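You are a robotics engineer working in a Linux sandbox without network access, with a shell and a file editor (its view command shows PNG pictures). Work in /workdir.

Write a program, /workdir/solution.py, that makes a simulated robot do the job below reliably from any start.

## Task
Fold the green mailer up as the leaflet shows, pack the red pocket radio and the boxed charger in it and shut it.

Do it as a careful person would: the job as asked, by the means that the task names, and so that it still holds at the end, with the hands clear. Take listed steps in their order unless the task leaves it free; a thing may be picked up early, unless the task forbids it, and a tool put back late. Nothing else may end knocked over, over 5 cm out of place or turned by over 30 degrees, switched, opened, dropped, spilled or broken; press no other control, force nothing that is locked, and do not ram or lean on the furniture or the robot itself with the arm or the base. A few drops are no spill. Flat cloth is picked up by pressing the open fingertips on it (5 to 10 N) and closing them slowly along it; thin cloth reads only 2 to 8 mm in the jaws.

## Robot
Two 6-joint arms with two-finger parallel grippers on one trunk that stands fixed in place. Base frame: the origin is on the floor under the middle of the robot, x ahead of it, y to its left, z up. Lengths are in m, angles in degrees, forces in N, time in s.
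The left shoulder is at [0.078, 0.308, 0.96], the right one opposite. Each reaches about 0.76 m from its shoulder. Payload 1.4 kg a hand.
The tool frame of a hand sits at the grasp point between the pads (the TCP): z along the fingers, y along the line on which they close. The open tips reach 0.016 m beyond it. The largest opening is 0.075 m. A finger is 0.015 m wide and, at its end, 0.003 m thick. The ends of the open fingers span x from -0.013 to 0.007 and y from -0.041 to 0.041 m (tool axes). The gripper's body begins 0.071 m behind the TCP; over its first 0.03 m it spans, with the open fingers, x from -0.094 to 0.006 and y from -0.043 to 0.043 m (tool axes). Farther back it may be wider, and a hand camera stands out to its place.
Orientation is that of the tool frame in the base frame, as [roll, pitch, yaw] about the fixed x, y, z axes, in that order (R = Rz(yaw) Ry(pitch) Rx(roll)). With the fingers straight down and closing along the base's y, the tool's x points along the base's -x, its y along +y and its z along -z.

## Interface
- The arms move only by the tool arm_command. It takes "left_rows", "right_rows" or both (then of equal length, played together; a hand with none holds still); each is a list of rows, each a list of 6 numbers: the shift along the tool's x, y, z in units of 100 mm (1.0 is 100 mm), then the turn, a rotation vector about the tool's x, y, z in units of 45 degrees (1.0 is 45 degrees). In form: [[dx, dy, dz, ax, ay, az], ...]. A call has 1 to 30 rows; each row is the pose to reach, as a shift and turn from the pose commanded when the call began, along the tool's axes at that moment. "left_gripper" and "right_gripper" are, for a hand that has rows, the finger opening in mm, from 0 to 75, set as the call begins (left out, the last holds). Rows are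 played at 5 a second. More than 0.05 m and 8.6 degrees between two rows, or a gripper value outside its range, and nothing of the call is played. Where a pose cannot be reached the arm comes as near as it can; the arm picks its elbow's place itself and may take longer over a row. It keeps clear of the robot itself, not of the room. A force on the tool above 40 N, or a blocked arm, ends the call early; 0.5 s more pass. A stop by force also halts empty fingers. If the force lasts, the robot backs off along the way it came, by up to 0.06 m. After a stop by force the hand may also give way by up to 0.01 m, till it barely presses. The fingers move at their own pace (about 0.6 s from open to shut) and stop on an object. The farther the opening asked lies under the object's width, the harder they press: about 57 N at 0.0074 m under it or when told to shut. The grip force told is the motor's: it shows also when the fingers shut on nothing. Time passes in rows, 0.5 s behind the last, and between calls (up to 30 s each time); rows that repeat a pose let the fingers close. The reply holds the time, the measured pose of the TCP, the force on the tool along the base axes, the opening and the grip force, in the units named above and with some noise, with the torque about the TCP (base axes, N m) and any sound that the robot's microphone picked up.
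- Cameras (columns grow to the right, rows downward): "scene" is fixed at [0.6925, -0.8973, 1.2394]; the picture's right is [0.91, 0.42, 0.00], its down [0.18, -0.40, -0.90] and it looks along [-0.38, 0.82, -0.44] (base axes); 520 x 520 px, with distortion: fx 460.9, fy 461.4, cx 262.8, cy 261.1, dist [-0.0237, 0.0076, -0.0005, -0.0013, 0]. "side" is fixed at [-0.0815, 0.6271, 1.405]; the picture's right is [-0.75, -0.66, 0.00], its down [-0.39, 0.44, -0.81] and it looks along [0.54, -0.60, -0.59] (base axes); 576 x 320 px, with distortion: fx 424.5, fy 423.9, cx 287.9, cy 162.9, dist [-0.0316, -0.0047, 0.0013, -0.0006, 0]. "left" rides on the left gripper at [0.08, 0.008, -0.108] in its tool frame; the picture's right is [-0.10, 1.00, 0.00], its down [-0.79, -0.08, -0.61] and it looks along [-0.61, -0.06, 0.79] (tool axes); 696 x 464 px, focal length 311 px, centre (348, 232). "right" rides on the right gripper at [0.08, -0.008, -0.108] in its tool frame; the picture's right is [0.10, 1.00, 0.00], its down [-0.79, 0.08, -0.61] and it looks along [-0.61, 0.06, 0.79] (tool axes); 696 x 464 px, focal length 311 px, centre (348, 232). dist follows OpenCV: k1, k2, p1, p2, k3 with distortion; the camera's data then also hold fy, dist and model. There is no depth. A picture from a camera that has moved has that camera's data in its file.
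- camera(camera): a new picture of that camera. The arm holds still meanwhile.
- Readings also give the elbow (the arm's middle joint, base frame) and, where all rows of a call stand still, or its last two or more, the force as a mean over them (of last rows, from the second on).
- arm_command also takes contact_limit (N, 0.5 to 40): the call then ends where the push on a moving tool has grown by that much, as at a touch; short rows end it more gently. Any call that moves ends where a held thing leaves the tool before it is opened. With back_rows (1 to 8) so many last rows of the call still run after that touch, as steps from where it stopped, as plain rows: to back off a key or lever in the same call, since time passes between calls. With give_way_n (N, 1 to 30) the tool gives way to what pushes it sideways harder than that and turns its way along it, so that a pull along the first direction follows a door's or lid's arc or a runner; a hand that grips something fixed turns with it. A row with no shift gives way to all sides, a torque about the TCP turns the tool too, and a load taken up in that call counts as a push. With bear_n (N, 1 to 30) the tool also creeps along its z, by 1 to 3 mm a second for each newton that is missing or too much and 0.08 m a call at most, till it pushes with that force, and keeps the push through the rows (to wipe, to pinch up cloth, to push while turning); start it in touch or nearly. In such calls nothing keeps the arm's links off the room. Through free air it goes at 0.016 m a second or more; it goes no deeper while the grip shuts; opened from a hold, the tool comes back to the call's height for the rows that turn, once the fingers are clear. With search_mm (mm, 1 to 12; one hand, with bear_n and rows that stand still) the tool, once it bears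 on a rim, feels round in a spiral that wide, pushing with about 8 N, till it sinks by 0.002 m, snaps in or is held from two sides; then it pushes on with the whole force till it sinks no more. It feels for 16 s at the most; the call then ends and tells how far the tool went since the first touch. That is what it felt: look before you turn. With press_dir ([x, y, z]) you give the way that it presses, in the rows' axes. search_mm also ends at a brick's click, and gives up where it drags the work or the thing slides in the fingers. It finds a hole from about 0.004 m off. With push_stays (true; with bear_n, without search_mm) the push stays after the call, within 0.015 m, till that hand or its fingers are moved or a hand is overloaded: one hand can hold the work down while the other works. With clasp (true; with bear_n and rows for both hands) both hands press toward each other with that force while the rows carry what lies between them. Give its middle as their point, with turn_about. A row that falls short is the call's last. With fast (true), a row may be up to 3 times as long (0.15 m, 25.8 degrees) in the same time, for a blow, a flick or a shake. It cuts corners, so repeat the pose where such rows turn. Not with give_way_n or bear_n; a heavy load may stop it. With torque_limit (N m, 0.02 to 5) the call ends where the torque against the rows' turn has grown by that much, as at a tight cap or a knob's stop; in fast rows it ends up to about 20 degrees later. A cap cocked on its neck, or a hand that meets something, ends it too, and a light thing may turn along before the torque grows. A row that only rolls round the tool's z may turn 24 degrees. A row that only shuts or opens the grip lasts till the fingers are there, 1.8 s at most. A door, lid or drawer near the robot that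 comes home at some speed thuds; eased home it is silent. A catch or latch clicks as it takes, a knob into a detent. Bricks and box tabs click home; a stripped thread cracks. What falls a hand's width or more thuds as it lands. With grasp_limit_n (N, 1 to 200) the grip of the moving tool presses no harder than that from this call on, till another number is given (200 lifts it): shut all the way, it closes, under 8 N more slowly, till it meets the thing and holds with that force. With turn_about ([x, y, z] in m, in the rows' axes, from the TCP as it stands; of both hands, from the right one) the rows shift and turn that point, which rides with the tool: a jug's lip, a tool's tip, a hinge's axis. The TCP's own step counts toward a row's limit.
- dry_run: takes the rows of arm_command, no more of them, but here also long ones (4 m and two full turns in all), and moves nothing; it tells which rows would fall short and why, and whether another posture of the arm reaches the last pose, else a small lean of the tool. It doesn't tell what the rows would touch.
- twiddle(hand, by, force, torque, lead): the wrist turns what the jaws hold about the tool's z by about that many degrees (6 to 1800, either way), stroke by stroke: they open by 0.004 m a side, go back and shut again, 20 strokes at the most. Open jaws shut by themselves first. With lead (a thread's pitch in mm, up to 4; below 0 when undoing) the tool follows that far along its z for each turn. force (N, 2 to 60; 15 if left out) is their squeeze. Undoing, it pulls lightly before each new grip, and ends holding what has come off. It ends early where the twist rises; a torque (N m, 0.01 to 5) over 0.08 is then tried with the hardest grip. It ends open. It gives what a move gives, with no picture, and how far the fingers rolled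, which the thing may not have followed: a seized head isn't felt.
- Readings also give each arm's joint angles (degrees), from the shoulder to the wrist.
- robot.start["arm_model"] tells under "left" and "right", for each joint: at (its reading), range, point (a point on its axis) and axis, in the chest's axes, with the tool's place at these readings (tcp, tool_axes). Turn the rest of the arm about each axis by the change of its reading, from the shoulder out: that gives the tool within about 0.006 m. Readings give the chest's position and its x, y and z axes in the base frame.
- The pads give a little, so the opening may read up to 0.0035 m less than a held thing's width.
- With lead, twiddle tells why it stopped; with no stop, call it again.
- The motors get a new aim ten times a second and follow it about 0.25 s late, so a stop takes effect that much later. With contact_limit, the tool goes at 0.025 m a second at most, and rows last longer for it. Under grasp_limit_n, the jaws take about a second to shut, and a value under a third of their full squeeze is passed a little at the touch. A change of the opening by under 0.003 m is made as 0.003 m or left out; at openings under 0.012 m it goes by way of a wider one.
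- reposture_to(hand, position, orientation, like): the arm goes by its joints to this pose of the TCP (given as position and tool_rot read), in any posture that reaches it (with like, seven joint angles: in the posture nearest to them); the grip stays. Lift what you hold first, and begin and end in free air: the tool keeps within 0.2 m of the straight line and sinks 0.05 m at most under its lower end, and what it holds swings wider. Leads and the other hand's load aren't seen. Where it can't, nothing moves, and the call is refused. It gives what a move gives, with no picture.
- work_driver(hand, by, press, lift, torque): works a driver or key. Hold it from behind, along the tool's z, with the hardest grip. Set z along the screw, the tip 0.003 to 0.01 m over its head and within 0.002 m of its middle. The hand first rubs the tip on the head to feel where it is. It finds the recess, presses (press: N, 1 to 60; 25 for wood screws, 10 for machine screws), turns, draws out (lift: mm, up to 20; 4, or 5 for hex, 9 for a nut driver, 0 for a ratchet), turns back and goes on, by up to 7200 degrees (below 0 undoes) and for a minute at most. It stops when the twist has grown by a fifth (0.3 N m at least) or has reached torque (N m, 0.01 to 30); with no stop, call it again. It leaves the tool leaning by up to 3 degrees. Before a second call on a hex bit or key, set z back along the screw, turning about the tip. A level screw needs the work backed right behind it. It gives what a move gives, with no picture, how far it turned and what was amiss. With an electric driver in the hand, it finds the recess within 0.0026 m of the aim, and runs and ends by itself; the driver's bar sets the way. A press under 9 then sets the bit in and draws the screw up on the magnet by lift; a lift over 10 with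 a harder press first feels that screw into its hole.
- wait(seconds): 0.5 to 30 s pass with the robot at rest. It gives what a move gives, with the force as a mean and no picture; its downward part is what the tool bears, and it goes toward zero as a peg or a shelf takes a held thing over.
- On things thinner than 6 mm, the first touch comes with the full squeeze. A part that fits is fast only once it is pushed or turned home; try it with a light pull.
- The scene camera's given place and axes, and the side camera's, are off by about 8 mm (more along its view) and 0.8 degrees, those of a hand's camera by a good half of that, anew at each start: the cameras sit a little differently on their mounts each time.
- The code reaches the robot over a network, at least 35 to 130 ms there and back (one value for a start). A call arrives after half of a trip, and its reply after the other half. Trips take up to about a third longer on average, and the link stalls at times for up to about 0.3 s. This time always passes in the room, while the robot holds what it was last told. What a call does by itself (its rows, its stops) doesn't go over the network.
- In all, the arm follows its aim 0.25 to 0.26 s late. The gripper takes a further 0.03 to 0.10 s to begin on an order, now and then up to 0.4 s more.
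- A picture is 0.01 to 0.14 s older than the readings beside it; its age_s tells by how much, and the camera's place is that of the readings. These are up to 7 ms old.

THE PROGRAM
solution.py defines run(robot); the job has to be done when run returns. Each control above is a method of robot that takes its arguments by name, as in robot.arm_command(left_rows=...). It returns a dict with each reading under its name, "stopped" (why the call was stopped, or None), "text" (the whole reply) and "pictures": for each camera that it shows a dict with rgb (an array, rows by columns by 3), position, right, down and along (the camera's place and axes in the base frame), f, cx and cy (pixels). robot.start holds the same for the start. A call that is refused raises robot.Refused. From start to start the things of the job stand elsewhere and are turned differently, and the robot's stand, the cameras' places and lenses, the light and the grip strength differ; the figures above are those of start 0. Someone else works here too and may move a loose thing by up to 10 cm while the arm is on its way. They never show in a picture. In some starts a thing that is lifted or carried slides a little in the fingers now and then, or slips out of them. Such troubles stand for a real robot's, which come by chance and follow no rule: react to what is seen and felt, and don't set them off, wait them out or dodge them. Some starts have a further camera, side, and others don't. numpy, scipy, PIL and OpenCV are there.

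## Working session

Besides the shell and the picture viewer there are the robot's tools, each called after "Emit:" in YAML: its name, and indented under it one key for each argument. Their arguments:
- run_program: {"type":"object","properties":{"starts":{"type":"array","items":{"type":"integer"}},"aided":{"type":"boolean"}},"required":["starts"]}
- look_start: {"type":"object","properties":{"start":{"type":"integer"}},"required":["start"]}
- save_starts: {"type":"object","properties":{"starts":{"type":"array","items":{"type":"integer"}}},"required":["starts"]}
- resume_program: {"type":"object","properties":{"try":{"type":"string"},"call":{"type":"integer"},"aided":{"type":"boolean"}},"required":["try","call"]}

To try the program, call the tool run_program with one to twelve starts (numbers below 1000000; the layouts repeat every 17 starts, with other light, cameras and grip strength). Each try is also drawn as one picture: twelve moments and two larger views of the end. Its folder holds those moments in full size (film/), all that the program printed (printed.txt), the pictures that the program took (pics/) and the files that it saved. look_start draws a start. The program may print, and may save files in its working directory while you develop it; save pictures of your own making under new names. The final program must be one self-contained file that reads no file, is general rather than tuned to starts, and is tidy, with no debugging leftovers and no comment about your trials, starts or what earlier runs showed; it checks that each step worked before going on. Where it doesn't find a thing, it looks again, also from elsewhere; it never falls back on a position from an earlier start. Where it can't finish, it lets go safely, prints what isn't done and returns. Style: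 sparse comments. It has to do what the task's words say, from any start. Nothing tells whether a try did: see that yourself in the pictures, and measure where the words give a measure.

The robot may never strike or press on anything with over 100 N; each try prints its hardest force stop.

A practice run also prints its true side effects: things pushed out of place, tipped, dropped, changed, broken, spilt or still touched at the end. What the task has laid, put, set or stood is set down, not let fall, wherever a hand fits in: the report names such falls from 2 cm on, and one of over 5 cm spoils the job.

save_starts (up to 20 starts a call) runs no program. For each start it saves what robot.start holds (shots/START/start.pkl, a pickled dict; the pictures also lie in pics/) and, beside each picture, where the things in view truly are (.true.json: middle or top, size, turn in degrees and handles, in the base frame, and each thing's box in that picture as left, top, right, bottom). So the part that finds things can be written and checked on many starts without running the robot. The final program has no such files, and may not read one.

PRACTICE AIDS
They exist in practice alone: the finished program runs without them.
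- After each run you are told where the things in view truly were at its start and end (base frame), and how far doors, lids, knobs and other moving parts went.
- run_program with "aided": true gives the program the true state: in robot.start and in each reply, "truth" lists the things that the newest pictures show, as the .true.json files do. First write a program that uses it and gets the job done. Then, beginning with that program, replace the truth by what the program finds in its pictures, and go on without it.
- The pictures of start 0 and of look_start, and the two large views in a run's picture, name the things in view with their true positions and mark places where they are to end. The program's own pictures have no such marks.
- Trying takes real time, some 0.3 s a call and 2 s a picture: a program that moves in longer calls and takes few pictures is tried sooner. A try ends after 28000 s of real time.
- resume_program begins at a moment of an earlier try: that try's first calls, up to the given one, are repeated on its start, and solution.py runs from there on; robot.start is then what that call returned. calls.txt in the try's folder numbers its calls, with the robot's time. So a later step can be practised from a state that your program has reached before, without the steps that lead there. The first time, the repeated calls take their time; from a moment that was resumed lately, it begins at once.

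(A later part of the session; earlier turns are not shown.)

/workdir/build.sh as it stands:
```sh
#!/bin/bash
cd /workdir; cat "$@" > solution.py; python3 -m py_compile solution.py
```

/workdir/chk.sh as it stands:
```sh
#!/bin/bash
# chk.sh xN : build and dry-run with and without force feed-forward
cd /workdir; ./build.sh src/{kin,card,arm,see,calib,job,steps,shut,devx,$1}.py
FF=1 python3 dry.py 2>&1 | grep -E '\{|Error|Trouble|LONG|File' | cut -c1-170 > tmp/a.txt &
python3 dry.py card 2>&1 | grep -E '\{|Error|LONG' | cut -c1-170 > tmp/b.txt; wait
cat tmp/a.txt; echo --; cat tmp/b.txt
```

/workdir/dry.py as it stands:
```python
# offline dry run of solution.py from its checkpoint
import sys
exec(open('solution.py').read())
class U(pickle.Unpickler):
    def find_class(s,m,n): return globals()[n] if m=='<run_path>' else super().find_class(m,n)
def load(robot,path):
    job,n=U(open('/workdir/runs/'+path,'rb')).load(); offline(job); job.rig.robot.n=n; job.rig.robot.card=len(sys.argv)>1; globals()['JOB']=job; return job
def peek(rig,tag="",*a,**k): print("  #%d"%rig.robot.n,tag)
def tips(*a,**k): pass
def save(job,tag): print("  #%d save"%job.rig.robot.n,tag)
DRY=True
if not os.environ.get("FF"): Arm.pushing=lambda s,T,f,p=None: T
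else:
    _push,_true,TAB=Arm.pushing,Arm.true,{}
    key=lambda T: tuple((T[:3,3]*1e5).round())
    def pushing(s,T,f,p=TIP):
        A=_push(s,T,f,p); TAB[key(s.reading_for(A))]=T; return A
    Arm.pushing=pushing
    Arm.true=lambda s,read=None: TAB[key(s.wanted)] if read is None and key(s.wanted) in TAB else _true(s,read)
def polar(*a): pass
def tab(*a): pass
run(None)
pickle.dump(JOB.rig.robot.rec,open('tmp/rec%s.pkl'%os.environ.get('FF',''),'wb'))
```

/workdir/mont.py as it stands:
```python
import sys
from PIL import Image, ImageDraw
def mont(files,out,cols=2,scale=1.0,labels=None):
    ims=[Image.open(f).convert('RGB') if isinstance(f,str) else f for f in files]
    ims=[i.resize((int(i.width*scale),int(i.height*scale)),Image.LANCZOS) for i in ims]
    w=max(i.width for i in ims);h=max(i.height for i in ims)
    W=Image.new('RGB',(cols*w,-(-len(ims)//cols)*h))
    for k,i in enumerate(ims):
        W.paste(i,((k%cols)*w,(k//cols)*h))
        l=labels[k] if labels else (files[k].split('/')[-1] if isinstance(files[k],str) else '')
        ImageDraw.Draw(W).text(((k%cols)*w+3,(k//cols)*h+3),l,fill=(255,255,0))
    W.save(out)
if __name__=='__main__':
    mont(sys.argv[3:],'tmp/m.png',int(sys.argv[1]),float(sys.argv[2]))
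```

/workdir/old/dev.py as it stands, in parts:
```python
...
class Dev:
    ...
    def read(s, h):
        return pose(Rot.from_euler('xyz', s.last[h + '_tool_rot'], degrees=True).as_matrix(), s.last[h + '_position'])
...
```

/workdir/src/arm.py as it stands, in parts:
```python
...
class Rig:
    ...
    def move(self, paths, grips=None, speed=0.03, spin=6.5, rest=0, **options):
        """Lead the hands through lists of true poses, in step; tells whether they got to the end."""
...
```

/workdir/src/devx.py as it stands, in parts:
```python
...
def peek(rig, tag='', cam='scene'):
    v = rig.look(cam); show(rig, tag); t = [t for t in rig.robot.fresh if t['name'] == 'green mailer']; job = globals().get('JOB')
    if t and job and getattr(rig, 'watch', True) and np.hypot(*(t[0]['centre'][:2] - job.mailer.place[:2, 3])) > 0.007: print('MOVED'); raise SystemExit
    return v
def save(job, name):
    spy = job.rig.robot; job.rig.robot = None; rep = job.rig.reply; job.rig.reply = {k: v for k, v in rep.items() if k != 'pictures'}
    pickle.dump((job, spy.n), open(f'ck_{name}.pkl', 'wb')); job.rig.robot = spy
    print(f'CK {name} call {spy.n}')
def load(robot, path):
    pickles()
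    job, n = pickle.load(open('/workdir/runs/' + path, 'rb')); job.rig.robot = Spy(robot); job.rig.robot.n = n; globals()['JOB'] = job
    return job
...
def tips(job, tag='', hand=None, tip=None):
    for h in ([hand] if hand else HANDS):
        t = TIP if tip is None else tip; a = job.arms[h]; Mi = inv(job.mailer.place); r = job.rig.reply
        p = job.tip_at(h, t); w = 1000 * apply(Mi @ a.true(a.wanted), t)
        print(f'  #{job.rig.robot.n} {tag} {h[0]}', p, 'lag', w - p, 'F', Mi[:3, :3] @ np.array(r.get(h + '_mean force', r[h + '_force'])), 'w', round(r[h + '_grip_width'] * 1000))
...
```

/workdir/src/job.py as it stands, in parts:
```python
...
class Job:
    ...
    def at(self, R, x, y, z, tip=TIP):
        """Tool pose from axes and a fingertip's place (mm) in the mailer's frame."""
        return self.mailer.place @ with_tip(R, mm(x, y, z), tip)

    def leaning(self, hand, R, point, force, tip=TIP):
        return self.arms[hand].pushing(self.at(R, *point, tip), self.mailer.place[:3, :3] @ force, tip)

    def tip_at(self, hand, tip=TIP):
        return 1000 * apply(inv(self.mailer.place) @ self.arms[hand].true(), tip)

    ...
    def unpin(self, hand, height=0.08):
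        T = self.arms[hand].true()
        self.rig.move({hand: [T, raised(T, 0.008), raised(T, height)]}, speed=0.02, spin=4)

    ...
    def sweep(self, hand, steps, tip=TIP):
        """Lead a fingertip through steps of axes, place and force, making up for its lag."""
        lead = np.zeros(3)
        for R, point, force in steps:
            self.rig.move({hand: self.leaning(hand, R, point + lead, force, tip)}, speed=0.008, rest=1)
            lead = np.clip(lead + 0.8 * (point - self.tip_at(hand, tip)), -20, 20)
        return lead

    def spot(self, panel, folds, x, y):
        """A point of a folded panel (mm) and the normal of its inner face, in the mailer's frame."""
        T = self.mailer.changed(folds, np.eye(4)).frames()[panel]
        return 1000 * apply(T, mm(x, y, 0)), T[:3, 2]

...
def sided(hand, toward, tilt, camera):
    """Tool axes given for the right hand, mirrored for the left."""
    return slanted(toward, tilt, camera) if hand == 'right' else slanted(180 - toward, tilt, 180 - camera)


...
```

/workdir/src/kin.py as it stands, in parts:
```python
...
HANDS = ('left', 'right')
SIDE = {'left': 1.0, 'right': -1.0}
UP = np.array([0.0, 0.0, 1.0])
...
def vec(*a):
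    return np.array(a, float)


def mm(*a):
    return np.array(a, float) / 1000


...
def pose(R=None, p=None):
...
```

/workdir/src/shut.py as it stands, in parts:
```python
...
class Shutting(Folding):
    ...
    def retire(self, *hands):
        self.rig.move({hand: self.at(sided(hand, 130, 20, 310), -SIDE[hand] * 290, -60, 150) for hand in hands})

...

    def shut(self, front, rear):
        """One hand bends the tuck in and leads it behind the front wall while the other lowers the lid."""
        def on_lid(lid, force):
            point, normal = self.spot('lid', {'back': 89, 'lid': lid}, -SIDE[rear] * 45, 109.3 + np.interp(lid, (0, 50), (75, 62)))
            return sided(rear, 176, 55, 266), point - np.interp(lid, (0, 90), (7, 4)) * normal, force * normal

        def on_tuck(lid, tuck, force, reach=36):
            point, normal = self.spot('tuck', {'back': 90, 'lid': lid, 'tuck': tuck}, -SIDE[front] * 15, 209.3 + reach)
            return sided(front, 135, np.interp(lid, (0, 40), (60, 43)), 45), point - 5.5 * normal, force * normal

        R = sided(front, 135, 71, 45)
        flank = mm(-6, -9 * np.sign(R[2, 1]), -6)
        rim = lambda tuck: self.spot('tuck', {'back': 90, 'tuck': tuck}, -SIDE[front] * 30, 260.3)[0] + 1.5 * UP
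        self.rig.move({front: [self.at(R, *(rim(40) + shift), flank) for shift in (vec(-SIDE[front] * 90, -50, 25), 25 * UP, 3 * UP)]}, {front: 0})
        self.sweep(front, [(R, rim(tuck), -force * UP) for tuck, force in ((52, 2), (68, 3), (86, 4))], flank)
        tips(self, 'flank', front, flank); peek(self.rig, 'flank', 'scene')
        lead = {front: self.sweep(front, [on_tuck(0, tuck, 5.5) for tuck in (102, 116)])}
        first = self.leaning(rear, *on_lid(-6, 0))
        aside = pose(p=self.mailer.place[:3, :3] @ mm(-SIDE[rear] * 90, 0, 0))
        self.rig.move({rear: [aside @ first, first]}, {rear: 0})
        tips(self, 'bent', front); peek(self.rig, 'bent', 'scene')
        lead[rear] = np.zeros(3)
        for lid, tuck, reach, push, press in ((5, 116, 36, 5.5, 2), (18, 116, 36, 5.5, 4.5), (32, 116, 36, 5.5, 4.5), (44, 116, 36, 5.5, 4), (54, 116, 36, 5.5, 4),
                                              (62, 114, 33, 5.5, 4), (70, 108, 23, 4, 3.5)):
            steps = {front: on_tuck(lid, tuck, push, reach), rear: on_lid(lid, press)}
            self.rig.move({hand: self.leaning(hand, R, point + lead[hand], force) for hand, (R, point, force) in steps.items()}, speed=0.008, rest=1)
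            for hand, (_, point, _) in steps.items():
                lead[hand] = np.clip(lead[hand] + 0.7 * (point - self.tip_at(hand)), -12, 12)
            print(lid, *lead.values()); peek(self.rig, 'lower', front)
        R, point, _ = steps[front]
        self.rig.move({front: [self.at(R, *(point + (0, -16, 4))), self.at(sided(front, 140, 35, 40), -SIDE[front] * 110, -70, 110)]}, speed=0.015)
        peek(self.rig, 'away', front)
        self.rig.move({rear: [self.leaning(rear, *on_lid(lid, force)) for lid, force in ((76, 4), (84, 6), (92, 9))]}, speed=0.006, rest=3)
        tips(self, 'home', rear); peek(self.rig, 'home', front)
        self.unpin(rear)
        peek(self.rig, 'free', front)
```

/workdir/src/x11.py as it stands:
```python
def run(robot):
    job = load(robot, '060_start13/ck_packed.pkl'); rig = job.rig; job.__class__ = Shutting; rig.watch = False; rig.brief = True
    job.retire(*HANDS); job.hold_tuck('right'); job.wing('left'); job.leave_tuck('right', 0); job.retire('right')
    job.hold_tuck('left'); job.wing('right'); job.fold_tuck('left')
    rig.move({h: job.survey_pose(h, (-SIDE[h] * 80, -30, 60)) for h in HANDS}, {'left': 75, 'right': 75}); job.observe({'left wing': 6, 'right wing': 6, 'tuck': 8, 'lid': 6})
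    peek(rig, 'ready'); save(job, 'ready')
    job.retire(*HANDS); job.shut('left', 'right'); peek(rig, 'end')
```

```bash
cd /workdir; cat src/see.py src/calib.py
```

```text
class View:
    """A picture with its camera."""

    def __init__(self, picture, camera):
        self.camera, self.pose, self.tool = camera, camera_pose(picture), None
        self.rgb = np.ascontiguousarray(picture['rgb'], np.uint8)
        self.focal = vec(picture['f'], picture.get('fy', picture['f']))
        self.centre = vec(picture['cx'], picture['cy']) - 0.5
        self.dist = picture.get('dist')
        r, g, b = cv2.split(cv2.GaussianBlur(self.rgb.astype(np.float32), (0, 0), 0.8))
        self.tint = g - r
        self.green = (g - np.maximum(r, b) > 0.2 * g + 3) & (g > 22)
        self.plain = (g - r < 0.1 * g) & (r > 75)

    def project(self, pts, camera=None):
        q = apply(inv(self.pose if camera is None else camera), pts)
        xy = q[..., :2] / np.maximum(q[..., 2:], 0.005)
        if self.dist is not None:
            k1, k2, p1, p2, k3 = self.dist
            x, y = xy[..., 0], xy[..., 1]
            r2 = np.minimum(x * x + y * y, 1.5)
            k = 1 + r2 * (k1 + r2 * (k2 + r2 * k3))
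            xy = np.stack([x * k + 2 * p1 * x * y + p2 * (r2 + 2 * x * x),
                           y * k + p1 * (r2 + 2 * y * y) + 2 * p2 * x * y], -1)
        return np.clip(xy * self.focal + self.centre, -9000, 9000)

    def sample(self, image, uv, outside=0.0):
        return map_coordinates(np.asarray(image, np.float32), [uv[..., 1], uv[..., 0]], order=1, cval=outside)

    def faces(self, mailer):
        """For each panel, the pose of the face that the camera sees."""
        out = {}
        for name, T in mailer.frames().items():
            facing = np.sign((self.pose[:3, 3] - T[:3, 3]) @ T[:3, 2])
            out[name] = T @ pose(p=mm(0, 0, facing * CARD / 2))
        return out

    def silhouette(self, mailer):
        mask = np.zeros(self.green.shape, np.uint8)
        for name, T in self.faces(mailer).items():
            pts = clipped(apply(T, CORNERS[name]), self.pose)
            if len(pts) > 2:
                cv2.fillPoly(mask, [np.round(self.project(pts) * 8).astype(np.int32)], 1, shift=3)
        return mask

    def edges(self, mailer, reach):
        """Matches of the mailer's outline with the picture's green edges, sought up to reach pixels away."""
        mask = cv2.morphologyEx(self.silhouette(mailer), cv2.MORPH_CLOSE, np.ones((7, 7), np.uint8))
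        frames = mailer.frames()
        names, local, uv, tangent, outward = [], [], [], [], []
        for name, T in self.faces(mailer).items():
            pts, normals = RIMS[name]
            ahead = apply(inv(self.pose) @ T, pts)[:, 2] > 0.03
            pts, normals = pts[ahead], normals[ahead]
            here = self.project(apply(T, pts))
            names += [name] * len(pts)
            local.append(apply(inv(frames[name]) @ T, pts))
            uv.append(here)
            tangent.append(self.project(apply(T, pts + 0.001 * np.cross(UP, normals))) - here)
            outward.append(self.project(apply(T, pts + 0.001 * normals)) - here)
        local, uv, tangent, outward = map(np.vstack, (local, uv, tangent, outward))
        normal = tangent[:, ::-1] * (1, -1) / (np.linalg.norm(tangent, axis=1)[:, None] + 1e-9)
        normal *= np.sign((normal * outward).sum(1))[:, None]
        rim = (self.sample(mask, uv + 2.5 * normal, 1) < 0.1) & (self.sample(mask, uv - 2.5 * normal) > 0.9)
        names, local, uv, normal = np.array(names)[rim], local[rim], uv[rim], normal[rim]
        steps = np.arange(-reach - 5, reach + 5.1, 0.5)
        line = uv[:, None] + normal[:, None] * steps[:, None]
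        tint = self.sample(self.tint, line, np.nan)
        drop = np.nan_to_num(tint[:, 8:-12] - tint[:, 12:-8])
        drop *= self.sample(self.plain, line[:, 20:]) * self.sample(self.green, line[:, 4:-16]) > 0.5
        best = np.clip((drop * (1 - 0.3 * (steps[10:-10] / reach) ** 2)).argmax(1), 1, drop.shape[1] - 2)
        a, b, c = (drop[np.arange(len(best)), best + k] for k in (-1, 0, 1))
        shift = steps[10:-10][best] + np.clip(0.25 * (a - c) / np.minimum(a - 2 * b + c, -1e-3), -0.5, 0.5)
        ok = (b > 9) & (np.abs(shift) < reach - 0.3)
        return Edges(self, names[ok], local[ok], (uv + normal * shift[:, None])[ok], normal[ok])


class Edges:
    def __init__(self, view, names, local, uv, normal):
        self.view, self.names, self.local, self.uv, self.normal = view, names, local, uv, normal
        self.groups = {name: names == name for name in set(names)}

    def points(self, frames):
        pts = np.zeros_like(self.local)
        for name, group in self.groups.items():
            pts[group] = apply(frames[name], self.local[group])
        return pts

    def misses(self, pts, camera=None):
        return ((self.view.project(pts, camera) - self.uv) * self.normal).sum(1)


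def clipped(pts, camera):
    """The part of a polygon that lies before the camera."""
    depth = (pts - camera[:3, 3]) @ camera[:3, 2] - 0.02
    if depth.min() > 0:
        return pts
    out = []
    for a, b, da, db in zip(pts, np.roll(pts, -1, 0), depth, np.roll(depth, -1)):
        if da > 0:
            out.append(a)
        if da * db < 0:
            out.append(a + (b - a) * da / (da - db))
    return np.array(out)


CELL = 0.005
GRID = np.stack(np.meshgrid(np.arange(-0.1, 1.05, CELL), np.arange(-0.8, 0.8, CELL), [TABLE], indexing='ij'), -1)[:, :, 0]


def from_above(view, image, height=0.0):
    pts = GRID + height * UP
    ahead = (pts - view.pose[:3, 3]) @ view.pose[:3, 2] > 0.6 * np.linalg.norm(pts - view.pose[:3, 3], axis=-1)
    return view.sample(image, view.project(pts)) * ahead


def find_blank(views):
    """Rough place of the flat blank, and the share of it that was seen."""
    evidence = np.mean([from_above(v, v.green.astype(np.float32) - v.plain) for v in views], 0).astype(np.float32)
    best, half = (-np.inf,), 56
    for yaw in range(0, 360, 4):
        shape = np.zeros((2 * half + 1, 2 * half + 1), np.float32)
        for pts in Mailer(pose(turn(UP, yaw))).corners():
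            cv2.fillPoly(shape, [np.round((pts[:, 1::-1] / CELL + half) * 8).astype(np.int32)], 1.0, shift=3)
        padded = cv2.copyMakeBorder(evidence, half, half, half, half, cv2.BORDER_CONSTANT)
        score = cv2.matchTemplate(padded, cv2.GaussianBlur(shape, (0, 0), 1.5), cv2.TM_CCORR) / shape.sum()
        i, j = np.unravel_index(score.argmax(), score.shape)
        best = max(best, (score[i, j], *GRID[i, j, :2], yaw))
    return on_table(*best[1:]), best[0]


def register(view, mailer, reaches=(40, 25, 15, 8, 5, 3, 3)):
    """Move the view's camera till the mailer fits the picture; gives the weights of that pose, or None."""
    start = view.pose
    for reach in reaches:
        edges = view.edges(mailer, reach)
        if len(edges.uv) < 60:
            break
        pts = edges.points(mailer.frames())
        fit = least_squares(lambda x: np.r_[edges.misses(pts, view.pose @ nudge(x[:6])) + x[6], reach * x[6] / 2],
                            np.zeros(7), loss='cauchy', f_scale=max(0.7, reach / 6), x_scale=[1, 1, 1, 4, 4, 4, 1], ftol=1e-4)
        view.pose = view.pose @ nudge(fit.x[:6])
    else:
        if np.sum(np.abs(fit.fun) < 1) > 100 and np.median(np.abs(fit.fun)) < 0.7:
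            spread = 2.5 * np.linalg.inv(fit.jac.T @ fit.jac)[:6, :6] + np.diag(vec(0.08, 0.08, 0.08, 0.3, 0.3, 0.3) ** 2)
            return np.linalg.cholesky(np.linalg.inv(spread)).T
    view.pose = start
    return None


FINGER_CORNERS = np.array([mm(6.8, 39, 14.5), mm(6.8, -39, 14.5)])


def finger_corners(views, mount):
    """Pixels of the two open fingertips: they alone are dark in every picture."""
    bright = cv2.GaussianBlur(np.max([v.rgb[..., 1] for v in views], 0).astype(np.float32), (0, 0), 0.6)
    found = []
    for u, v in np.round(views[0].project(FINGER_CORNERS, mount)).astype(int):
        patch = cv2.resize(bright[v - 35:v + 55, u - 45:u + 45], None, fx=4, fy=4, interpolation=cv2.INTER_CUBIC)
        finger, behind = np.percentile(patch[-60:], 12), np.percentile(patch[:140], 25)
        _, labels = cv2.connectedComponents((patch < (finger + behind) / 2).astype(np.uint8))
        bottom = labels[-1][labels[-1] > 0]
        if not len(bottom):
            return None
        rows, cols = np.nonzero(labels == np.bincount(bottom).argmax())
        top, middle = rows.min(), cols[rows < rows.min() + 7].mean()
        if top < 20:
            return None
        found.append([u - 45 + (middle + 0.5) / 4 - 0.5, v - 35 + top / 4 - 0.5])
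    return np.array(found)


def refine(mailer, views, doubts, reaches=(30, 18, 10, 6, 3, 3)):
    """Fit the mailer's place, and the creases whose doubt in degrees is given, to the pictures' edges."""
    def tried(x):
        return mailer.changed({name: mailer.folds[name] + d for name, d in zip(doubts, x[3:])},
                              mailer.place @ nudge((0, 0, x[0], x[1], x[2], 0)))

    def misses(x):
        frames = tried(x).frames()
        px = np.concatenate([e.misses(e.points(frames)) for e in found]) / max(1.0, reach / 5)
        return np.r_[np.sign(px) * np.sqrt(np.log1p(px * px)), 2 * x / spread]

    x, spread = np.zeros(3 + len(doubts)), vec(6, 15, 15, *doubts.values())
    for reach in reaches:
        found = [view.edges(tried(x), reach) for view in views]
        fit = least_squares(misses, x, ftol=1e-3, max_nfev=12)
        x = fit.x
    return tried(x), int(np.sum(np.abs(fit.fun[:-len(x)]) < 1.1))


HAND_HULL = np.array([(x, s * y, z) for s in (1, -1) for x, y, z in (
    (0, 41, 16), (-80, 60, -60), (6, 60, -60), (-94, 60, -100), (6, 60, -100), (105, 30, -95), (105, 30, -140),
    (-80, 35, -200), (-10, 35, -200))]) / 1000
PARKED = {hand: pose(slanted(0, 10, 180), (0.27, 0.43 * SIDE[hand], 0.93)) for hand in HANDS}


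def viewing(target, R, distance):
    """Tool pose whose camera has the target just beyond the fingertips."""
    return pose(R, target - R @ (distance * unit((-0.48, 0, 0.87)) + mm(80, 0, -108)))


def aloft(T):
    """Whether the hand is well above the near part of the table and clear of the robot's beam."""
    x, _, z = apply(T, HAND_HULL).T
    return z.min() > TABLE + 0.08 and np.all((x > 0.16) | (z > 0.98)) and np.all(x < 0.4 + 0.5 * (z - TABLE))


def varied_views(arm, target, count, known):
    """Safe poses that show the target, with joint angles as unlike each other and the known ones as can be."""
    rng, s, pool = np.random.default_rng(len(known)), SIDE[arm.hand], []
    for _ in range(1500):
        R = slanted(s * rng.uniform(-170, 60), rng.uniform(0, 55), 180 + s * rng.uniform(-140, 50))
        T = viewing(target + rng.uniform(-0.05, 0.05, 3) * (1, 1, 0), R, rng.uniform(0.24, 0.42))
        if (R @ unit((-0.48, 0, 0.87)))[2] < -0.68 and s * apply(T, HAND_HULL)[:, 1].min() > -0.3 and aloft(T) \
                and margin(arm.hand, T) > 6:
            pool.append((inverse(arm.hand, T), T))
    chosen, known, last = [], list(known) or [inverse(arm.hand, PARKED[arm.hand])], PARKED[arm.hand]
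    while pool and len(chosen) < count:
        spread = [min(np.linalg.norm((q - k) * (1.5, 1.5, 1.5, 1, 1, 0.6)) for k in known) for q, _ in pool]
        q, T = pool.pop(int(np.argmax(spread)))
        way = [blend(A, T, t) for A in (last, PARKED[arm.hand]) for t in np.linspace(0.1, 0.9, 7)]
        if all(aloft(W) and margin(arm.hand, W) > 2 for W in way):
            chosen.append(T)
            known.append(q)
            last = T
    return chosen


class Calibration:
    """Finds the arms' and hand cameras' errors from pictures of the flat blank."""
    DOUBT = vec(1.2, 1, 1, 3, 3, 3, 0.3, 0.6, 0.05, 8, 4, 2.5, 0.5, 0.5, 0.5, 4, 4, 4, 0.1, 0.1)

    def __init__(self, rig):
        self.rig, self.places, self.sights, self.corners = rig, [], [], {}
        self.errors = np.zeros((2, len(self.DOUBT)))
        self.views = []

    def survey(self, place, count):
        """Take pictures of the blank where it lies now; gives its exact place."""
        self.places.append(place)
        self.views = []
        for hand, arm in self.rig.arms.items():
            known = [s[1] for s in self.sights if s[0] == hand]
            good = 0
            for T in varied_views(arm, apply(place, mm(0, 50, 0)), 2 * count, known):
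                self.rig.move({hand: T}, {hand: 75}, speed=0.042, spin=7.5, rest=2)
                good += self.add(self.rig.look(hand))
                if good == count:
                    break
            self.rig.move({hand: PARKED[hand]}, speed=0.042, spin=7.5)
            if good + len(known) < 3:
                raise Trouble(f'the {hand} camera did not get a clear view of the blank')
            if hand not in self.corners:
                own = [v for v in self.views if v.camera == hand]
                self.corners[hand] = (own[0], finger_corners(own, arm.stated_mount))
        self.solve()
        for view in self.views:
            self.rig.locate(view)
        return self.places[-1]

    def add(self, view):
        self.views.append(view)
        place = self.places[-1]
        weights = register(view, Mailer(place))
        if weights is None:
            place = find_blank([view])[0]
            weights = register(view, Mailer(place))
        if weights is None:
            return False
        q = inverse(view.camera, view.tool)
        self.sights.append((view.camera, q, weight_torques(view.camera, q), len(self.places) - 1,
                            inv(view.pose) @ place, weights))
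        return True

    def solve(self):
        def unpack(x):
            errors = x[:self.errors.size].reshape(2, -1)
            moved = [P @ nudge((0, 0, d[0], d[1], d[2], 0)) for P, d in zip(self.places, x[errors.size:].reshape(-1, 3))]
            for arm, e in zip(self.rig.arms.values(), errors):
                shoulder = pose(p=joint_lines(arm.hand)[0][0])
                arm.offsets, arm.base = e[:6], shoulder @ nudge(e[6:12]) @ inv(shoulder)
                arm.mount = arm.stated_mount @ nudge(e[12:18])
                arm.flex = FLEX + vec(0, 0, 0, e[18], e[19], 0)
            return errors, moved

        def misses(x):
            errors, places = unpack(x)
            out = [(errors / self.DOUBT).ravel()]
            for hand, q, torques, epoch, seen, weights in self.sights:
                arm = self.rig.arms[hand]
                D = seen @ inv(places[epoch]) @ arm.base @ forward(hand, q + arm.offsets + arm.flex * torques)[0] @ arm.mount
                out.append(weights @ np.r_[np.degrees(cv2.Rodrigues(D[:3, :3])[0].ravel()), 1000 * D[:3, 3]])
            for hand, (view, uv) in self.corners.items():
                if uv is not None:
                    out.append((view.project(FINGER_CORNERS, self.rig.arms[hand].mount) - uv).ravel() / 0.4)
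            return np.concatenate(out)

        x = np.r_[self.errors.ravel(), np.zeros(3 * len(self.places))]
        x = least_squares(misses, x, max_nfev=6).x
        self.fit = least_squares(misses, x, loss='soft_l1', f_scale=2.0, max_nfev=8)
        self.errors, self.places = unpack(self.fit.x)
```

```bash
cd /workdir; python3 mont.py 3 0.75 runs/062_start13/pics/{531_scene,541_scene,543_left,547_left,549_left,553_left}.png
```

```text
(no output)
```

View /workdir/tmp/m.png

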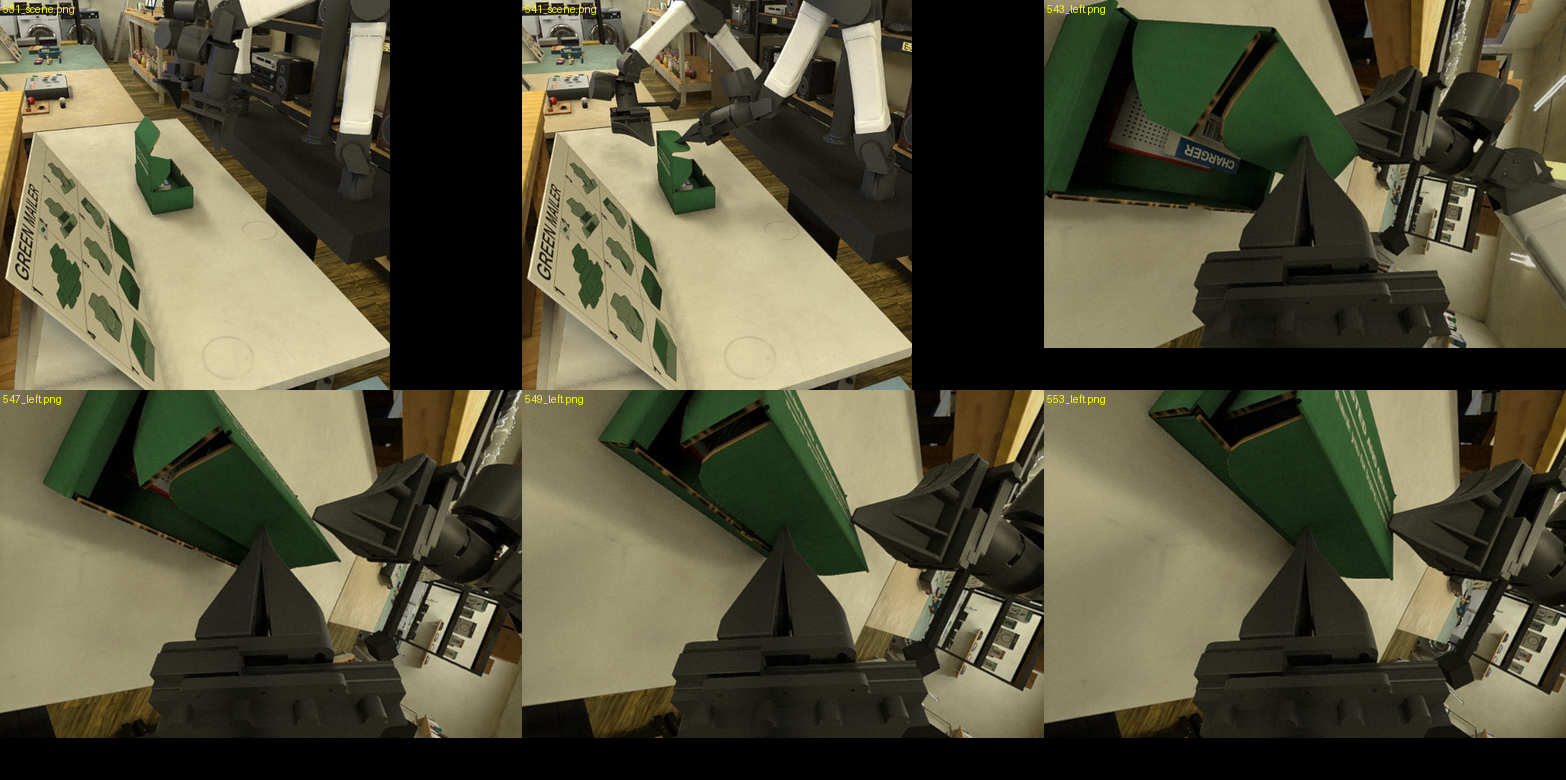

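```bash
cd /workdir; cat > t12.py <<'E'
import numpy as np
from scipy.optimize import minimize
np.set_printoptions(suppress=True, precision=1, linewidth=200)
def solve(phi, tau, r, u, Mt=220, Ml=240, W=2.0):
    p, a = np.radians(phi), np.radians(phi + tau)
    dl, nl = np.array([-np.sin(p), np.cos(p)]), np.array([-np.cos(p), -np.sin(p)])
    dt, nt = np.array([-np.sin(a), np.cos(a)]), np.array([-np.cos(a), -np.sin(a)])
    Nt = Mt / r; best = None
    for ft in np.linspace(-.5, .5, 101) * Nt:
        Nr = (Ml - Nt * (r + 100 * np.cos(np.radians(tau))) - ft * 100 * np.sin(np.radians(tau))) / u
        if Nr <= 0: continue
        for fr in np.linspace(-.5, .5, 51) * Nr:
            F = Nt * nt + ft * dt + Nr * nl + fr * dl
            use = max(abs(ft) / Nt, abs(fr) / Nr, abs(F[0]) / (W - F[1]))
            if best is None or use < best[0]: best = (use, Nt, ft, Nr, fr, F)
    return best
for r in (36, 44):
  for u in (25, 35, 50):
    print('r', r, 'u', u)
    for phi in (5, 20, 35, 50, 60):
        b = solve(phi, 114, r, u, Ml=290 if phi < 25 else 240); print('   ', phi, f'use {b[0]:.2f} Nt {b[1]:.1f} ft {b[2]:.1f} Nr {b[3]:.1f} fr {b[4]:.1f}', b[5])
E
python3 t12.py; cat t11.py | head -40
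```

```text
r 36 u 25
    5 use 0.35 Nt 6.1 ft 2.1 Nr 4.9 fr -1.7 [-3.7 -8.5]
    20 use 0.26 Nt 6.1 ft 1.5 Nr 7.2 fr -1.7 [-3.  -9.5]
    35 use 0.12 Nt 6.1 ft 0.7 Nr 8.3 fr -1.0 [-1.3 -9.3]
    50 use 0.04 Nt 6.1 ft 0.1 Nr 10.3 fr -0.4 [ -0.5 -10. ]
    60 use 0.02 Nt 6.1 ft -0.1 Nr 11.2 fr 0.2 [  0.3 -10.1]
r 36 u 35
    5 use 0.30 Nt 6.1 ft 1.8 Nr 4.5 fr -1.3 [-2.9 -7.8]
    20 use 0.19 Nt 6.1 ft 1.2 Nr 6.1 fr -1.1 [-1.9 -8.3]
    35 use 0.05 Nt 6.1 ft 0.3 Nr 6.9 fr -0.3 [-0.4 -7.6]
    50 use 0.04 Nt 6.1 ft -0.2 Nr 8.3 fr 0.3 [ 0.3 -7.6]
    60 use 0.10 Nt 6.1 ft -0.5 Nr 9.1 fr 0.7 [ 0.9 -7.6]
r 36 u 50
    5 use 0.22 Nt 6.1 ft 1.3 Nr 3.9 fr -0.9 [-2.  -7.2]
    20 use 0.10 Nt 6.1 ft 0.6 Nr 5.3 fr -0.5 [-1.  -7.1]
    35 use 0.05 Nt 6.1 ft -0.3 Nr 5.9 fr 0.2 [ 0.4 -6.1]
    50 use 0.14 Nt 6.1 ft -0.9 Nr 6.9 fr 0.8 [ 1.  -5.6]
    60 use 0.19 Nt 6.1 ft -1.1 Nr 7.4 fr 1.3 [ 1.4 -5.3]
r 44 u 25
    5 use 0.37 Nt 5.0 ft 1.8 Nr 4.4 fr -1.6 [-3.4 -7.2]
    20 use 0.27 Nt 5.0 ft 1.3 Nr 6.2 fr -1.6 [-2.7 -8.1]
    35 use 0.12 Nt 5.0 ft 0.6 Nr 6.7 fr -0.8 [-1.1 -7.6]
    50 use 0.04 Nt 5.0 ft 0.2 Nr 8.4 fr -0.3 [-0.4 -8.2]
    60 use 0.02 Nt 5.0 ft -0.1 Nr 9.3 fr 0.2 [ 0.2 -8.4]
r 44 u 35
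    5 use 0.31 Nt 5.0 ft 1.5 Nr 3.9 fr -1.2 [-2.7 -6.6]
    20 use 0.20 Nt 5.0 ft 1.0 Nr 5.2 fr -1.0 [-1.8 -7. ]
    35 use 0.05 Nt 5.0 ft 0.3 Nr 5.7 fr -0.2 [-0.4 -6.3]
    50 use 0.04 Nt 5.0 ft -0.2 Nr 6.9 fr 0.1 [ 0.3 -6.4]
    60 use 0.09 Nt 5.0 ft -0.4 Nr 7.6 fr 0.6 [ 0.7 -6.3]
r 44 u 50
    5 use 0.23 Nt 5.0 ft 1.1 Nr 3.4 fr -0.7 [-1.9 -6. ]
    20 use 0.12 Nt 5.0 ft 0.5 Nr 4.5 fr -0.5 [-0.9 -6. ]
    35 use 0.05 Nt 5.0 ft -0.2 Nr 4.8 fr 0.2 [ 0.3 -5. ]
    50 use 0.13 Nt 5.0 ft -0.7 Nr 5.7 fr 0.7 [ 0.8 -4.6]
    60 use 0.18 Nt 5.0 ft -0.8 Nr 6.0 fr 1.1 [ 1.1 -4.3]
from opt import *
job=unp('runs/060_start13/ck_ready.pkl')[0]; job.__class__=Shutting; M=job.mailer.place
F={**{k:90 for k in PANELS if k not in('base','lid','tuck')}}
hand='left'; a=job.arms[hand]
for toward in (135,145,155):
  for tilt in (35,45,58,70):
    out=[]
    for lid,t,r in ((0,116,36),(54,116,36),(70,108,23)):
        m=Mailer(M,F|{'lid':lid,'tuck':t}); job.mailer=m
        p,n=job.spot('tuck',{},-15,209.3+r); R=sided(hand,toward,tilt,toward-90); T=job.at(R,*(p-5.5*n)); C=a.reading_for(a.pushing(T,M[:3,:3]@n*5.5))
        out.append((round(min(beam(body(hand,T,0)),beam(body(hand,C,0)))),round(sdist(T,0,card_cloud(m,[k for k in PANELS if k!='tuck'],2)),1),round(sdist(T,0,card_cloud(m,['tuck'],3))),round(a.slack(T))))
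    print(toward,tilt,*out)
```

```bash
cd /workdir; python3 - <<'E'
s=open('src/shut.py').read()
i=s.index('    def shut(self')
s=s[:i]+'''    def shut(self, front, rear):
        """One hand bends the tuck in and leads it behind the front wall while the other lowers the lid."""
        def on_lid(lid, force):
            point, normal = self.spot('lid', {'back': 89, 'lid': lid}, -SIDE[rear] * 12, 109.3 + np.interp(lid, (10, 40), (56, 38)))
            return sided(rear, 178, 52, 268), point - np.interp(lid, (0, 90), (7, 4)) * normal, force * normal

        def on_tuck(lid, tuck, force, reach=41):
            point, normal = self.spot('tuck', {'back': 90, 'lid': lid, 'tuck': tuck}, -SIDE[front] * 4, 209.3 + reach)
            return sided(front, 135, np.interp(lid, (0, 40), (60, 43)), 45), point - 5.5 * normal, force * normal

        R = sided(front, 135, 71, 45)
        flank = mm(-4, -8 * np.sign(R[2, 1]), -2)
        rim = lambda tuck: self.spot('tuck', {'back': 90, 'tuck': tuck}, -SIDE[front] * 16, 260.3)[0] + 1.5 * UP
        self.rig.move({front: [self.at(R, *(rim(40) + shift), flank) for shift in (vec(-SIDE[front] * 90, -50, 25), 25 * UP, 3 * UP)]}, {front: 0})
        self.sweep(front, [(R, rim(tuck), -force * UP) for tuck, force in ((52, 2), (68, 3), (84, 4))], flank)
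        tips(self, 'flank', front); peek(self.rig, 'flank', 'scene')
        lead = {front: self.sweep(front, [on_tuck(0, tuck, 5.3) for tuck in (90, 99, 108, 114)])}
        first = self.leaning(rear, *on_lid(-8, 0))
        aside = pose(p=self.mailer.place[:3, :3] @ mm(-SIDE[rear] * 120, 0, 0))
        self.rig.move({rear: [aside @ first, first]}, {rear: 0})
        tips(self, 'bent', front); print(on_tuck(0, 114, 0)[1], lead); peek(self.rig, 'bent', 'scene')
        lead[rear] = np.zeros(3)
        for lid, tuck, reach, press in ((5, 114, 41, 2), (17, 114, 41, 4.3), (29, 114, 41, 5.3), (39, 114, 41, 6), (47, 114, 41, 6.5), (54, 114, 41, 6.5),
                                        (60, 114, 40, 7), (66, 111, 31, 9), (73, 106, 19, 10)):
            steps = {front: on_tuck(lid, tuck, 5.3, reach), rear: on_lid(lid, press)}
            self.rig.move({hand: self.leaning(hand, R, point + lead[hand], force) for hand, (R, point, force) in steps.items()}, speed=0.008, rest=1)
            for hand, gain in ((front, 0.7 * (lid < 60)), (rear, 0.3)):
                lead[hand] = np.clip(lead[hand] + gain * (steps[hand][1] - self.tip_at(hand)), -12, 12)
            print(lid, *lead.values(), *[self.tip_at(h) - steps[h][1] for h in steps]); peek(self.rig, 'lower', front)
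        R, point, _ = steps[front]
        self.rig.move({front: [self.at(R, *(point + (0, -16, 4))), self.at(sided(front, 140, 35, 40), -SIDE[front] * 110, -70, 110)]}, speed=0.015)
        peek(self.rig, 'away', front)
        self.rig.move({rear: [self.leaning(rear, *on_lid(lid, force)) for lid, force in ((78, 10), (84, 14), (92, 20))]}, speed=0.006, rest=3)
        tips(self, 'home', rear); peek(self.rig, 'home', front)
        self.unpin(rear)
        peek(self.rig, 'free', front)
'''
open('src/shut.py','w').write(s)
open('src/x12.py','w').write('''def run(robot):
    job = load(robot, '062_start13/ck_ready.pkl'); rig = job.rig; job.__class__ = Shutting; rig.watch = False; rig.brief = True
    job.retire(*HANDS); job.shut('left', 'right'); job.retire(*HANDS); peek(rig, 'end')
''')
E
./chk.sh x12; cat runs/062_start13/calls.txt | tail -45 | head -20
```

```text
[ -4.   11.7 147.6] {'left': array([ 0., -0., -0.])}
--
  #468 {'l:tuck': 0}
  #469 {'l:tuck': -1}
  #470 {'l:tuck': 1}
[ -4.   11.7 147.6] {'left': array([0.9, 0.5, 3.1])}
  #477 {'r:lid': -1, 'r:tuck': 0, 'r:right wing': 1}
  #478 {'r:lid': -1, 'r:tuck': -1, 'r:right wing': 0}
  #479 {'r:lid': -1, 'r:tuck': -1, 'r:right wing': 0}
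  #480 {'r:lid': -1, 'r:tuck': -1, 'r:right wing': -1}
  #481 {'r:lid': -1, 'r:tuck': -1, 'r:right wing': -1}
  #482 {'r:lid': -1, 'r:tuck': -1, 'r:right wing': -1}
  #483 {'r:lid': -1, 'r:tuck': 0, 'r:right wing': -1}
  #484 {'r:lid': -1, 'r:tuck': 1, 'r:right wing': -1}
  #485 {'r:lid': -1, 'r:tuck': -1, 'r:right wing': -1}
  #487 {'r:lid': -1, 'r:tuck': -1, 'r:right wing': -1}
  #488 {'r:lid': -1, 'r:tuck': -1, 'r:right wing': -1}
  #489 {'r:lid': 0, 'r:tuck': 0}
453 783.7 s arm_command
454 784.7 s arm_command
455 784.8 s camera
456 787.8 s arm_command
457 793.4 s arm_command
458 793.5 s camera
459 795.5 s arm_command
460 796.9 s arm_command
461 798.3 s arm_command
462 800.1 s arm_command
463 803.0 s arm_command
464 803.1 s camera
465 803.1 s camera
466 803.6 s camera
467 805.4 s arm_command
468 810.2 s arm_command
469 811.8 s arm_command
470 813.4 s arm_command
471 815.0 s arm_command
472 815.1 s camera
```

Emit:
resume_program:
  try: "062_start13"
  call: 466
  aided: true

```text
start 13: the program ran to its end; ended at 848 s after 38 calls; force stops 0; side effects: none; picture: runs/063_start13/film.png
truly, at the start (base frame, m): green mailer middle [0.395, -0.043, 0.741], turned 150.0 degrees; red pocket radio middle [0.375, -0.462, 0.749], turned -123.0 degrees; green mailer inside top [0.393, -0.046, 0.743], turned 150.0 degrees; boxed charger middle [0.438, 0.331, 0.748], turned -108.0 degrees; green mailer right front ear middle [0.338, 0.082, 0.741], turned to -0.0 degrees (shut 90.0, open 0.0); green mailer right wall top middle [0.261, 0.035, 0.741], turned to -0.0 degrees (shut 90.0, open 0.0); green mailer right outer wall middle [0.289, 0.019, 0.741], turned to -0.0 degrees (shut 90.0, open 0.0); green mailer right inner wall middle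 [0.234, 0.051, 0.741], turned to -0.0 degrees (shut 90.0, open 0.0); green mailer front wall middle [0.436, 0.026, 0.741], turned to 0.0 degrees (shut 90.0, open 0.0); green mailer right back ear middle [0.258, -0.054, 0.741], turned to 0.0 degrees (shut 90.0, open 0.0); green mailer lid middle [0.314, -0.18, 0.741], turned to -0.0 degrees (shut 90.0, open 0.0); green mailer back wall middle [0.354, -0.112, 0.741], turned to -0.0 degrees (shut 90.0, open 0.0); green mailer right lid wing middle [0.225, -0.129, 0.741], turned to 0.0 degrees (shut 90.0, open 0.0); green mailer tuck flap middle [0.276, -0.245, 0.741], turned to -0.0 degrees (shut 90.0, open 0.0); green mailer left lid wing middle [0.403, -0.233, 0.741], turned to 0.0 degrees (shut 90.0, open 0.0); green mailer left back ear middle [0.452, -0.168, 0.741], turned to 0.0 degrees (shut 90.0, open 0.0)
truly, at the end (base frame, m): green mailer middle [0.425, -0.224, 0.792], turned -72.0 degrees; red pocket radio middle [0.404, -0.207, 0.772], turned -72.0 degrees; green mailer inside top [0.425, -0.225, 0.796], turned -72.0 degrees; boxed charger middle [0.397, -0.241, 0.77], turned 108.0 degrees; green mailer right lid wing middle [0.378, -0.326, 0.804], turned to 89.7 degrees (shut 90.0, open 0.0); green mailer lid middle [0.341, -0.252, 0.821], turned to 47.2 degrees (shut 90.0, open 0.0); green mailer right wall top middle [0.399, -0.328, 0.8], turned to 94.3 degrees (shut 90.0, open 0.0); green mailer right back ear middle [0.431, -0.317, 0.825], turned to 89.4 degrees (shut 90.0, open 0.0); green mailer back wall middle [0.405, -0.231, 0.848], turned to 89.3 degrees (shut 90.0, open 0.0); green mailer right inner wall middle [0.425, -0.316, 0.796], turned to 85.0 degrees (shut 90.0, open 0.0); green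 mailer right outer wall middle [0.427, -0.322, 0.796], turned to 89.5 degrees (shut 90.0, open 0.0); green mailer tuck flap middle [0.311, -0.262, 0.766], turned to 68.3 degrees (shut 90.0, open 0.0); green mailer left lid wing middle [0.328, -0.171, 0.804], turned to 93.2 degrees (shut 90.0, open 0.0); green mailer front wall middle [0.392, -0.236, 0.745], turned to 89.1 degrees (shut 90.0, open 0.0); green mailer left wall top middle [0.343, -0.156, 0.8], turned to 94.7 degrees (shut 90.0, open 0.0); green mailer left inner wall middle [0.371, -0.151, 0.796], turned to 84.6 degrees (shut 90.0, open 0.0)
truly, parts that move: green mailer right front ear turns from 90 (shut) to 0 (open) degrees: -0 at the start, -0 to 89.4 on the way, 89.4 at the end; green mailer right wall top turns from 90 (shut) to 0 (open) degrees: -0 at the start, -0 to 94.4 on the way, 94.3 at the end; green mailer right outer wall turns from 90 (shut) to 0 (open) degrees: -0 at the start, -0 to 89.5 on the way, 89.5 at the end; green mailer right inner wall turns from 90 (shut) to 0 (open) degrees: -0 at the start, -0 to 85 on the way, 85 at the end; green mailer front wall turns from 90 (shut) to 0 (open) degrees: 0 at the start, 0 to 89.5 on the way, 89.1 at the end; green mailer right back ear turns from 90 (shut) to 0 (open) degrees: 0 at the start, 0 to 89.4 on the way, 89.4 at the end; green mailer lid turns from 90 (shut) to 0 (open) degrees: -0 at the start, -2.2 to 91.4 on the way, 47.2 at the end; green mailer back wall turns from 90 (shut) to 0 (open) degrees: -0 at the start, -0 to 91.3 on the way, 89.3 at the end
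  #471 flank l [ -5.5  15.8 166.2] lag [-12.   -8.  -34.3] F [-1.  -0.8  4. ] w 0
  #472 flank M[0.392, -0.032, 0.741] y-89.0 t0 tf=81 li=3 llw=94 rlw=90
  #477 bent l [ -4.5  15.5 152.5] lag [-17.2 -14.2 -42.1] F [-0.8 -0.8  6. ] w 0
[ -4.   11.7 147.6] {'left': array([  1.4,  -7.3, -10.1])}
  #478 bent M[0.392, -0.032, 0.741] y-89.0 t0 tf=106 li=4 rlw=90 llw=94
5 [  1.6  -8.6 -10.7] [-0.   2.3  0.9] [-0.4  1.9  0.9] [ 0.1 -7.8 -3.1]
  #480 lower M[0.392, -0.032, 0.741] y-89.0 t0 tf=114 li=10 rlw=90 llw=94
17 [  2.3 -11.6 -12. ] [0.1 4.4 1.6] [-0.9  4.3  2.4] [-0.4 -7.  -2.1]
  #482 lower M[0.392, -0.032, 0.741] y-89.0 t0 tf=116 li=20 rlw=90 llw=94
29 [  3.7 -11.4  -9.7] [0.4 7.2 2.7] [-2.1 -0.4 -3.3] [-1.1 -9.1 -3.8]
  #484 lower M[0.392, -0.032, 0.741] y-89.0 t0 tf=117 li=36 rlw=90 llw=94
39 [ 6.5 -9.5 -2.6] [1.  8.7 2.9] [ -3.9  -2.7 -10.1] [-1.9 -4.9 -0.5]
  #486 lower M[0.393, -0.032, 0.741] y-89.0 t0 tf=115 li=40 rlw=90 llw=94
47 [ 4.  -9.5 -3.4] [1.6 9.7 3. ] [3.5 0.  1.1] [-1.9 -3.4 -0.3]
  #488 lower M[0.393, -0.032, 0.741] y-89.0 t0 tf=112 li=47 rlw=90 llw=94
54 [ 4.5 -9.4 -3. ] [ 1.9 10.3  3.3] [-0.7 -0.1 -0.5] [-1.1 -2.2 -1. ]
  #490 lower M[0.393, -0.032, 0.741] y-89.0 t0 tf=113 li=53 rlw=90 llw=94
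60 [ 4.5 -9.4 -3. ] [ 2. 11.  4.] [ 0.9 -0.7  0.2] [-0.3 -2.1 -2.5]
  #492 lower M[0.393, -0.032, 0.741] y-89.0 t0 tf=113 li=60 rlw=90 llw=94
66 [ 4.5 -9.4 -3. ] [ 2.1 11.6  5.2] [-0.2 -1.5 -1.2] [-0.1 -2.1 -4. ]
  #494 lower M[0.393, -0.032, 0.741] y-89.0 t0 tf=108 li=68 rlw=90 llw=94
73 [ 4.5 -9.4 -3. ] [ 1.5 12.   7.3] [-0.6 -2.  -2.1] [ 1.8 -1.3 -7. ]
  #496 lower M[0.394, -0.032, 0.741] y-89.0 t0 li=80 tf=98 rlw=90 llw=94
  #498 away M[0.394, -0.032, 0.741] y-89.0 t0 li=84 rlw=90 tf=96 llw=94
  #499 home r [13.9 13.7 62.7] lag [ 34.8 -30.9 -79.5] F [ 1.4  1.6 19.3] w 0
  #500 home M[0.394, -0.032, 0.741] y-89.0 t0 li=91 rlw=90 tf=88 llw=94
  #502 free M[0.466, -0.045, 0.806] y-91.0 t62 li=44 rlw=90 tf=67 llw=93
  #504 end M[0.425, -0.224, 0.792] y-72.0 t82 rlw=90 li=47 tf=68 llw=93
```

```bash
cd /workdir; ls runs/063_start13/pics/*.png | tail -6; python3 mont.py 3 0.75 $(ls runs/063_start13/pics/*.png | tail -6); tail -12 runs/063_start13/calls.txt; ls runs/063_start13/film
```

```text
runs/063_start13/pics/561_left.png
runs/063_start13/pics/563_left.png
runs/063_start13/pics/565_left.png
runs/063_start13/pics/567_left.png
runs/063_start13/pics/569_left.png
runs/063_start13/pics/571_scene.png
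493 833.8 s arm_command
494 833.8 s camera
495 835.0 s arm_command
496 835.1 s camera
497 837.7 s arm_command
498 837.8 s camera
499 841.4 s arm_command
500 841.5 s camera
501 844.1 s arm_command
502 844.2 s camera
503 847.7 s arm_command
504 847.8 s camera
00_719s.png
01_757s.png
02_757s.png
03_798s.png
04_804s.png
05_804s.png
06_815s.png
07_815s.png
08_823s.png
09_848s.png
10_848s.png
11_848s.png
```

View /workdir/tmp/m.png

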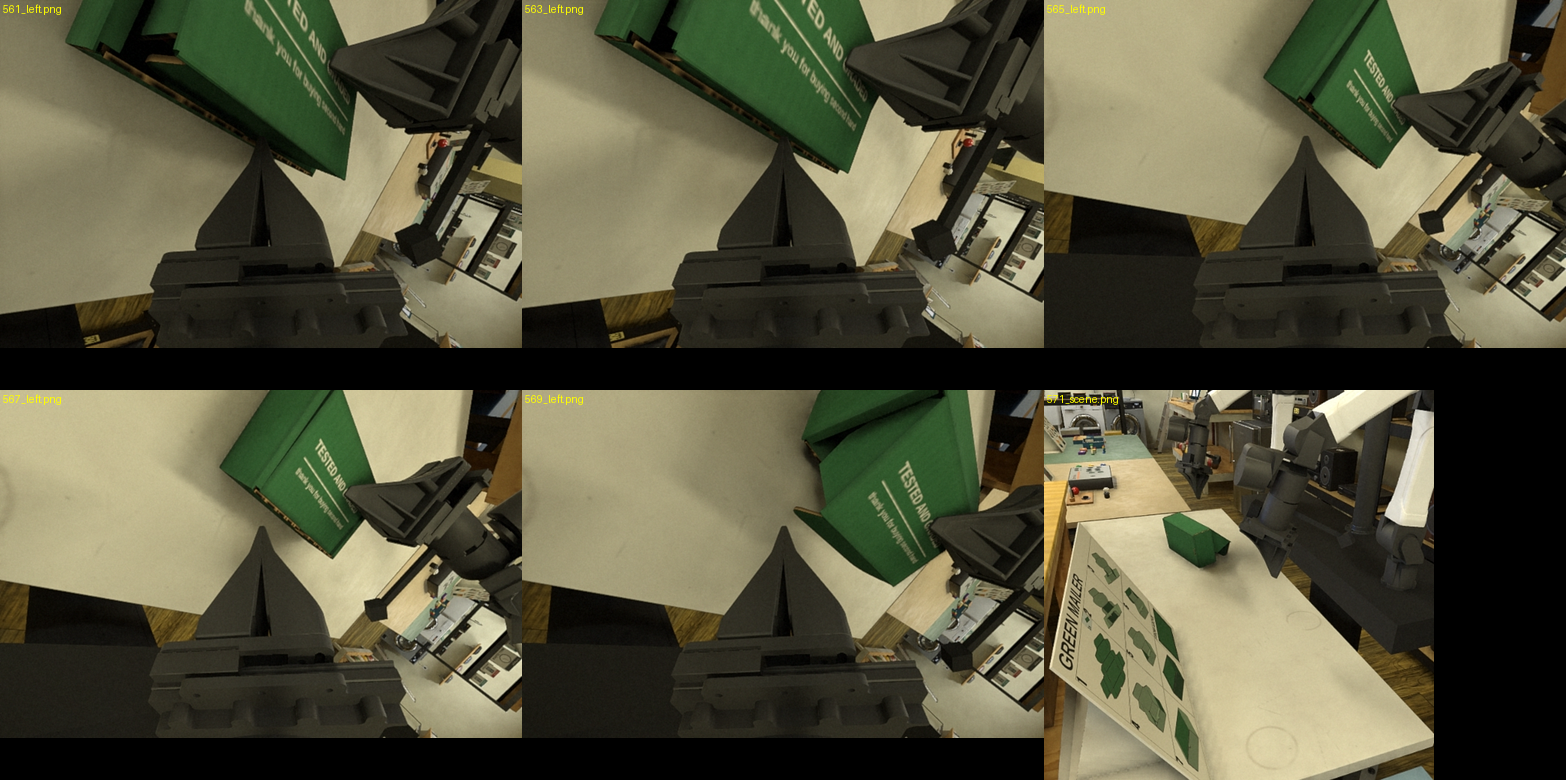

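```bash
cd /workdir; python3 - <<'E'
from PIL import Image
d='runs/063_start13/pics/'
a=[Image.open(d+f).crop(b).resize((600,450),Image.BICUBIC) for f,b in (('565_left.png',(410,80,570,200)),('567_left.png',(390,70,550,190)),('569_left.png',(490,110,650,230)))]
m=Image.new('RGB',(1800,450))
for i,x in enumerate(a): m.paste(x.point(lambda v:min(255,v*2)),(600*i,0))
m.save('tmp/m.png')
E
```

```text
(no output)
```

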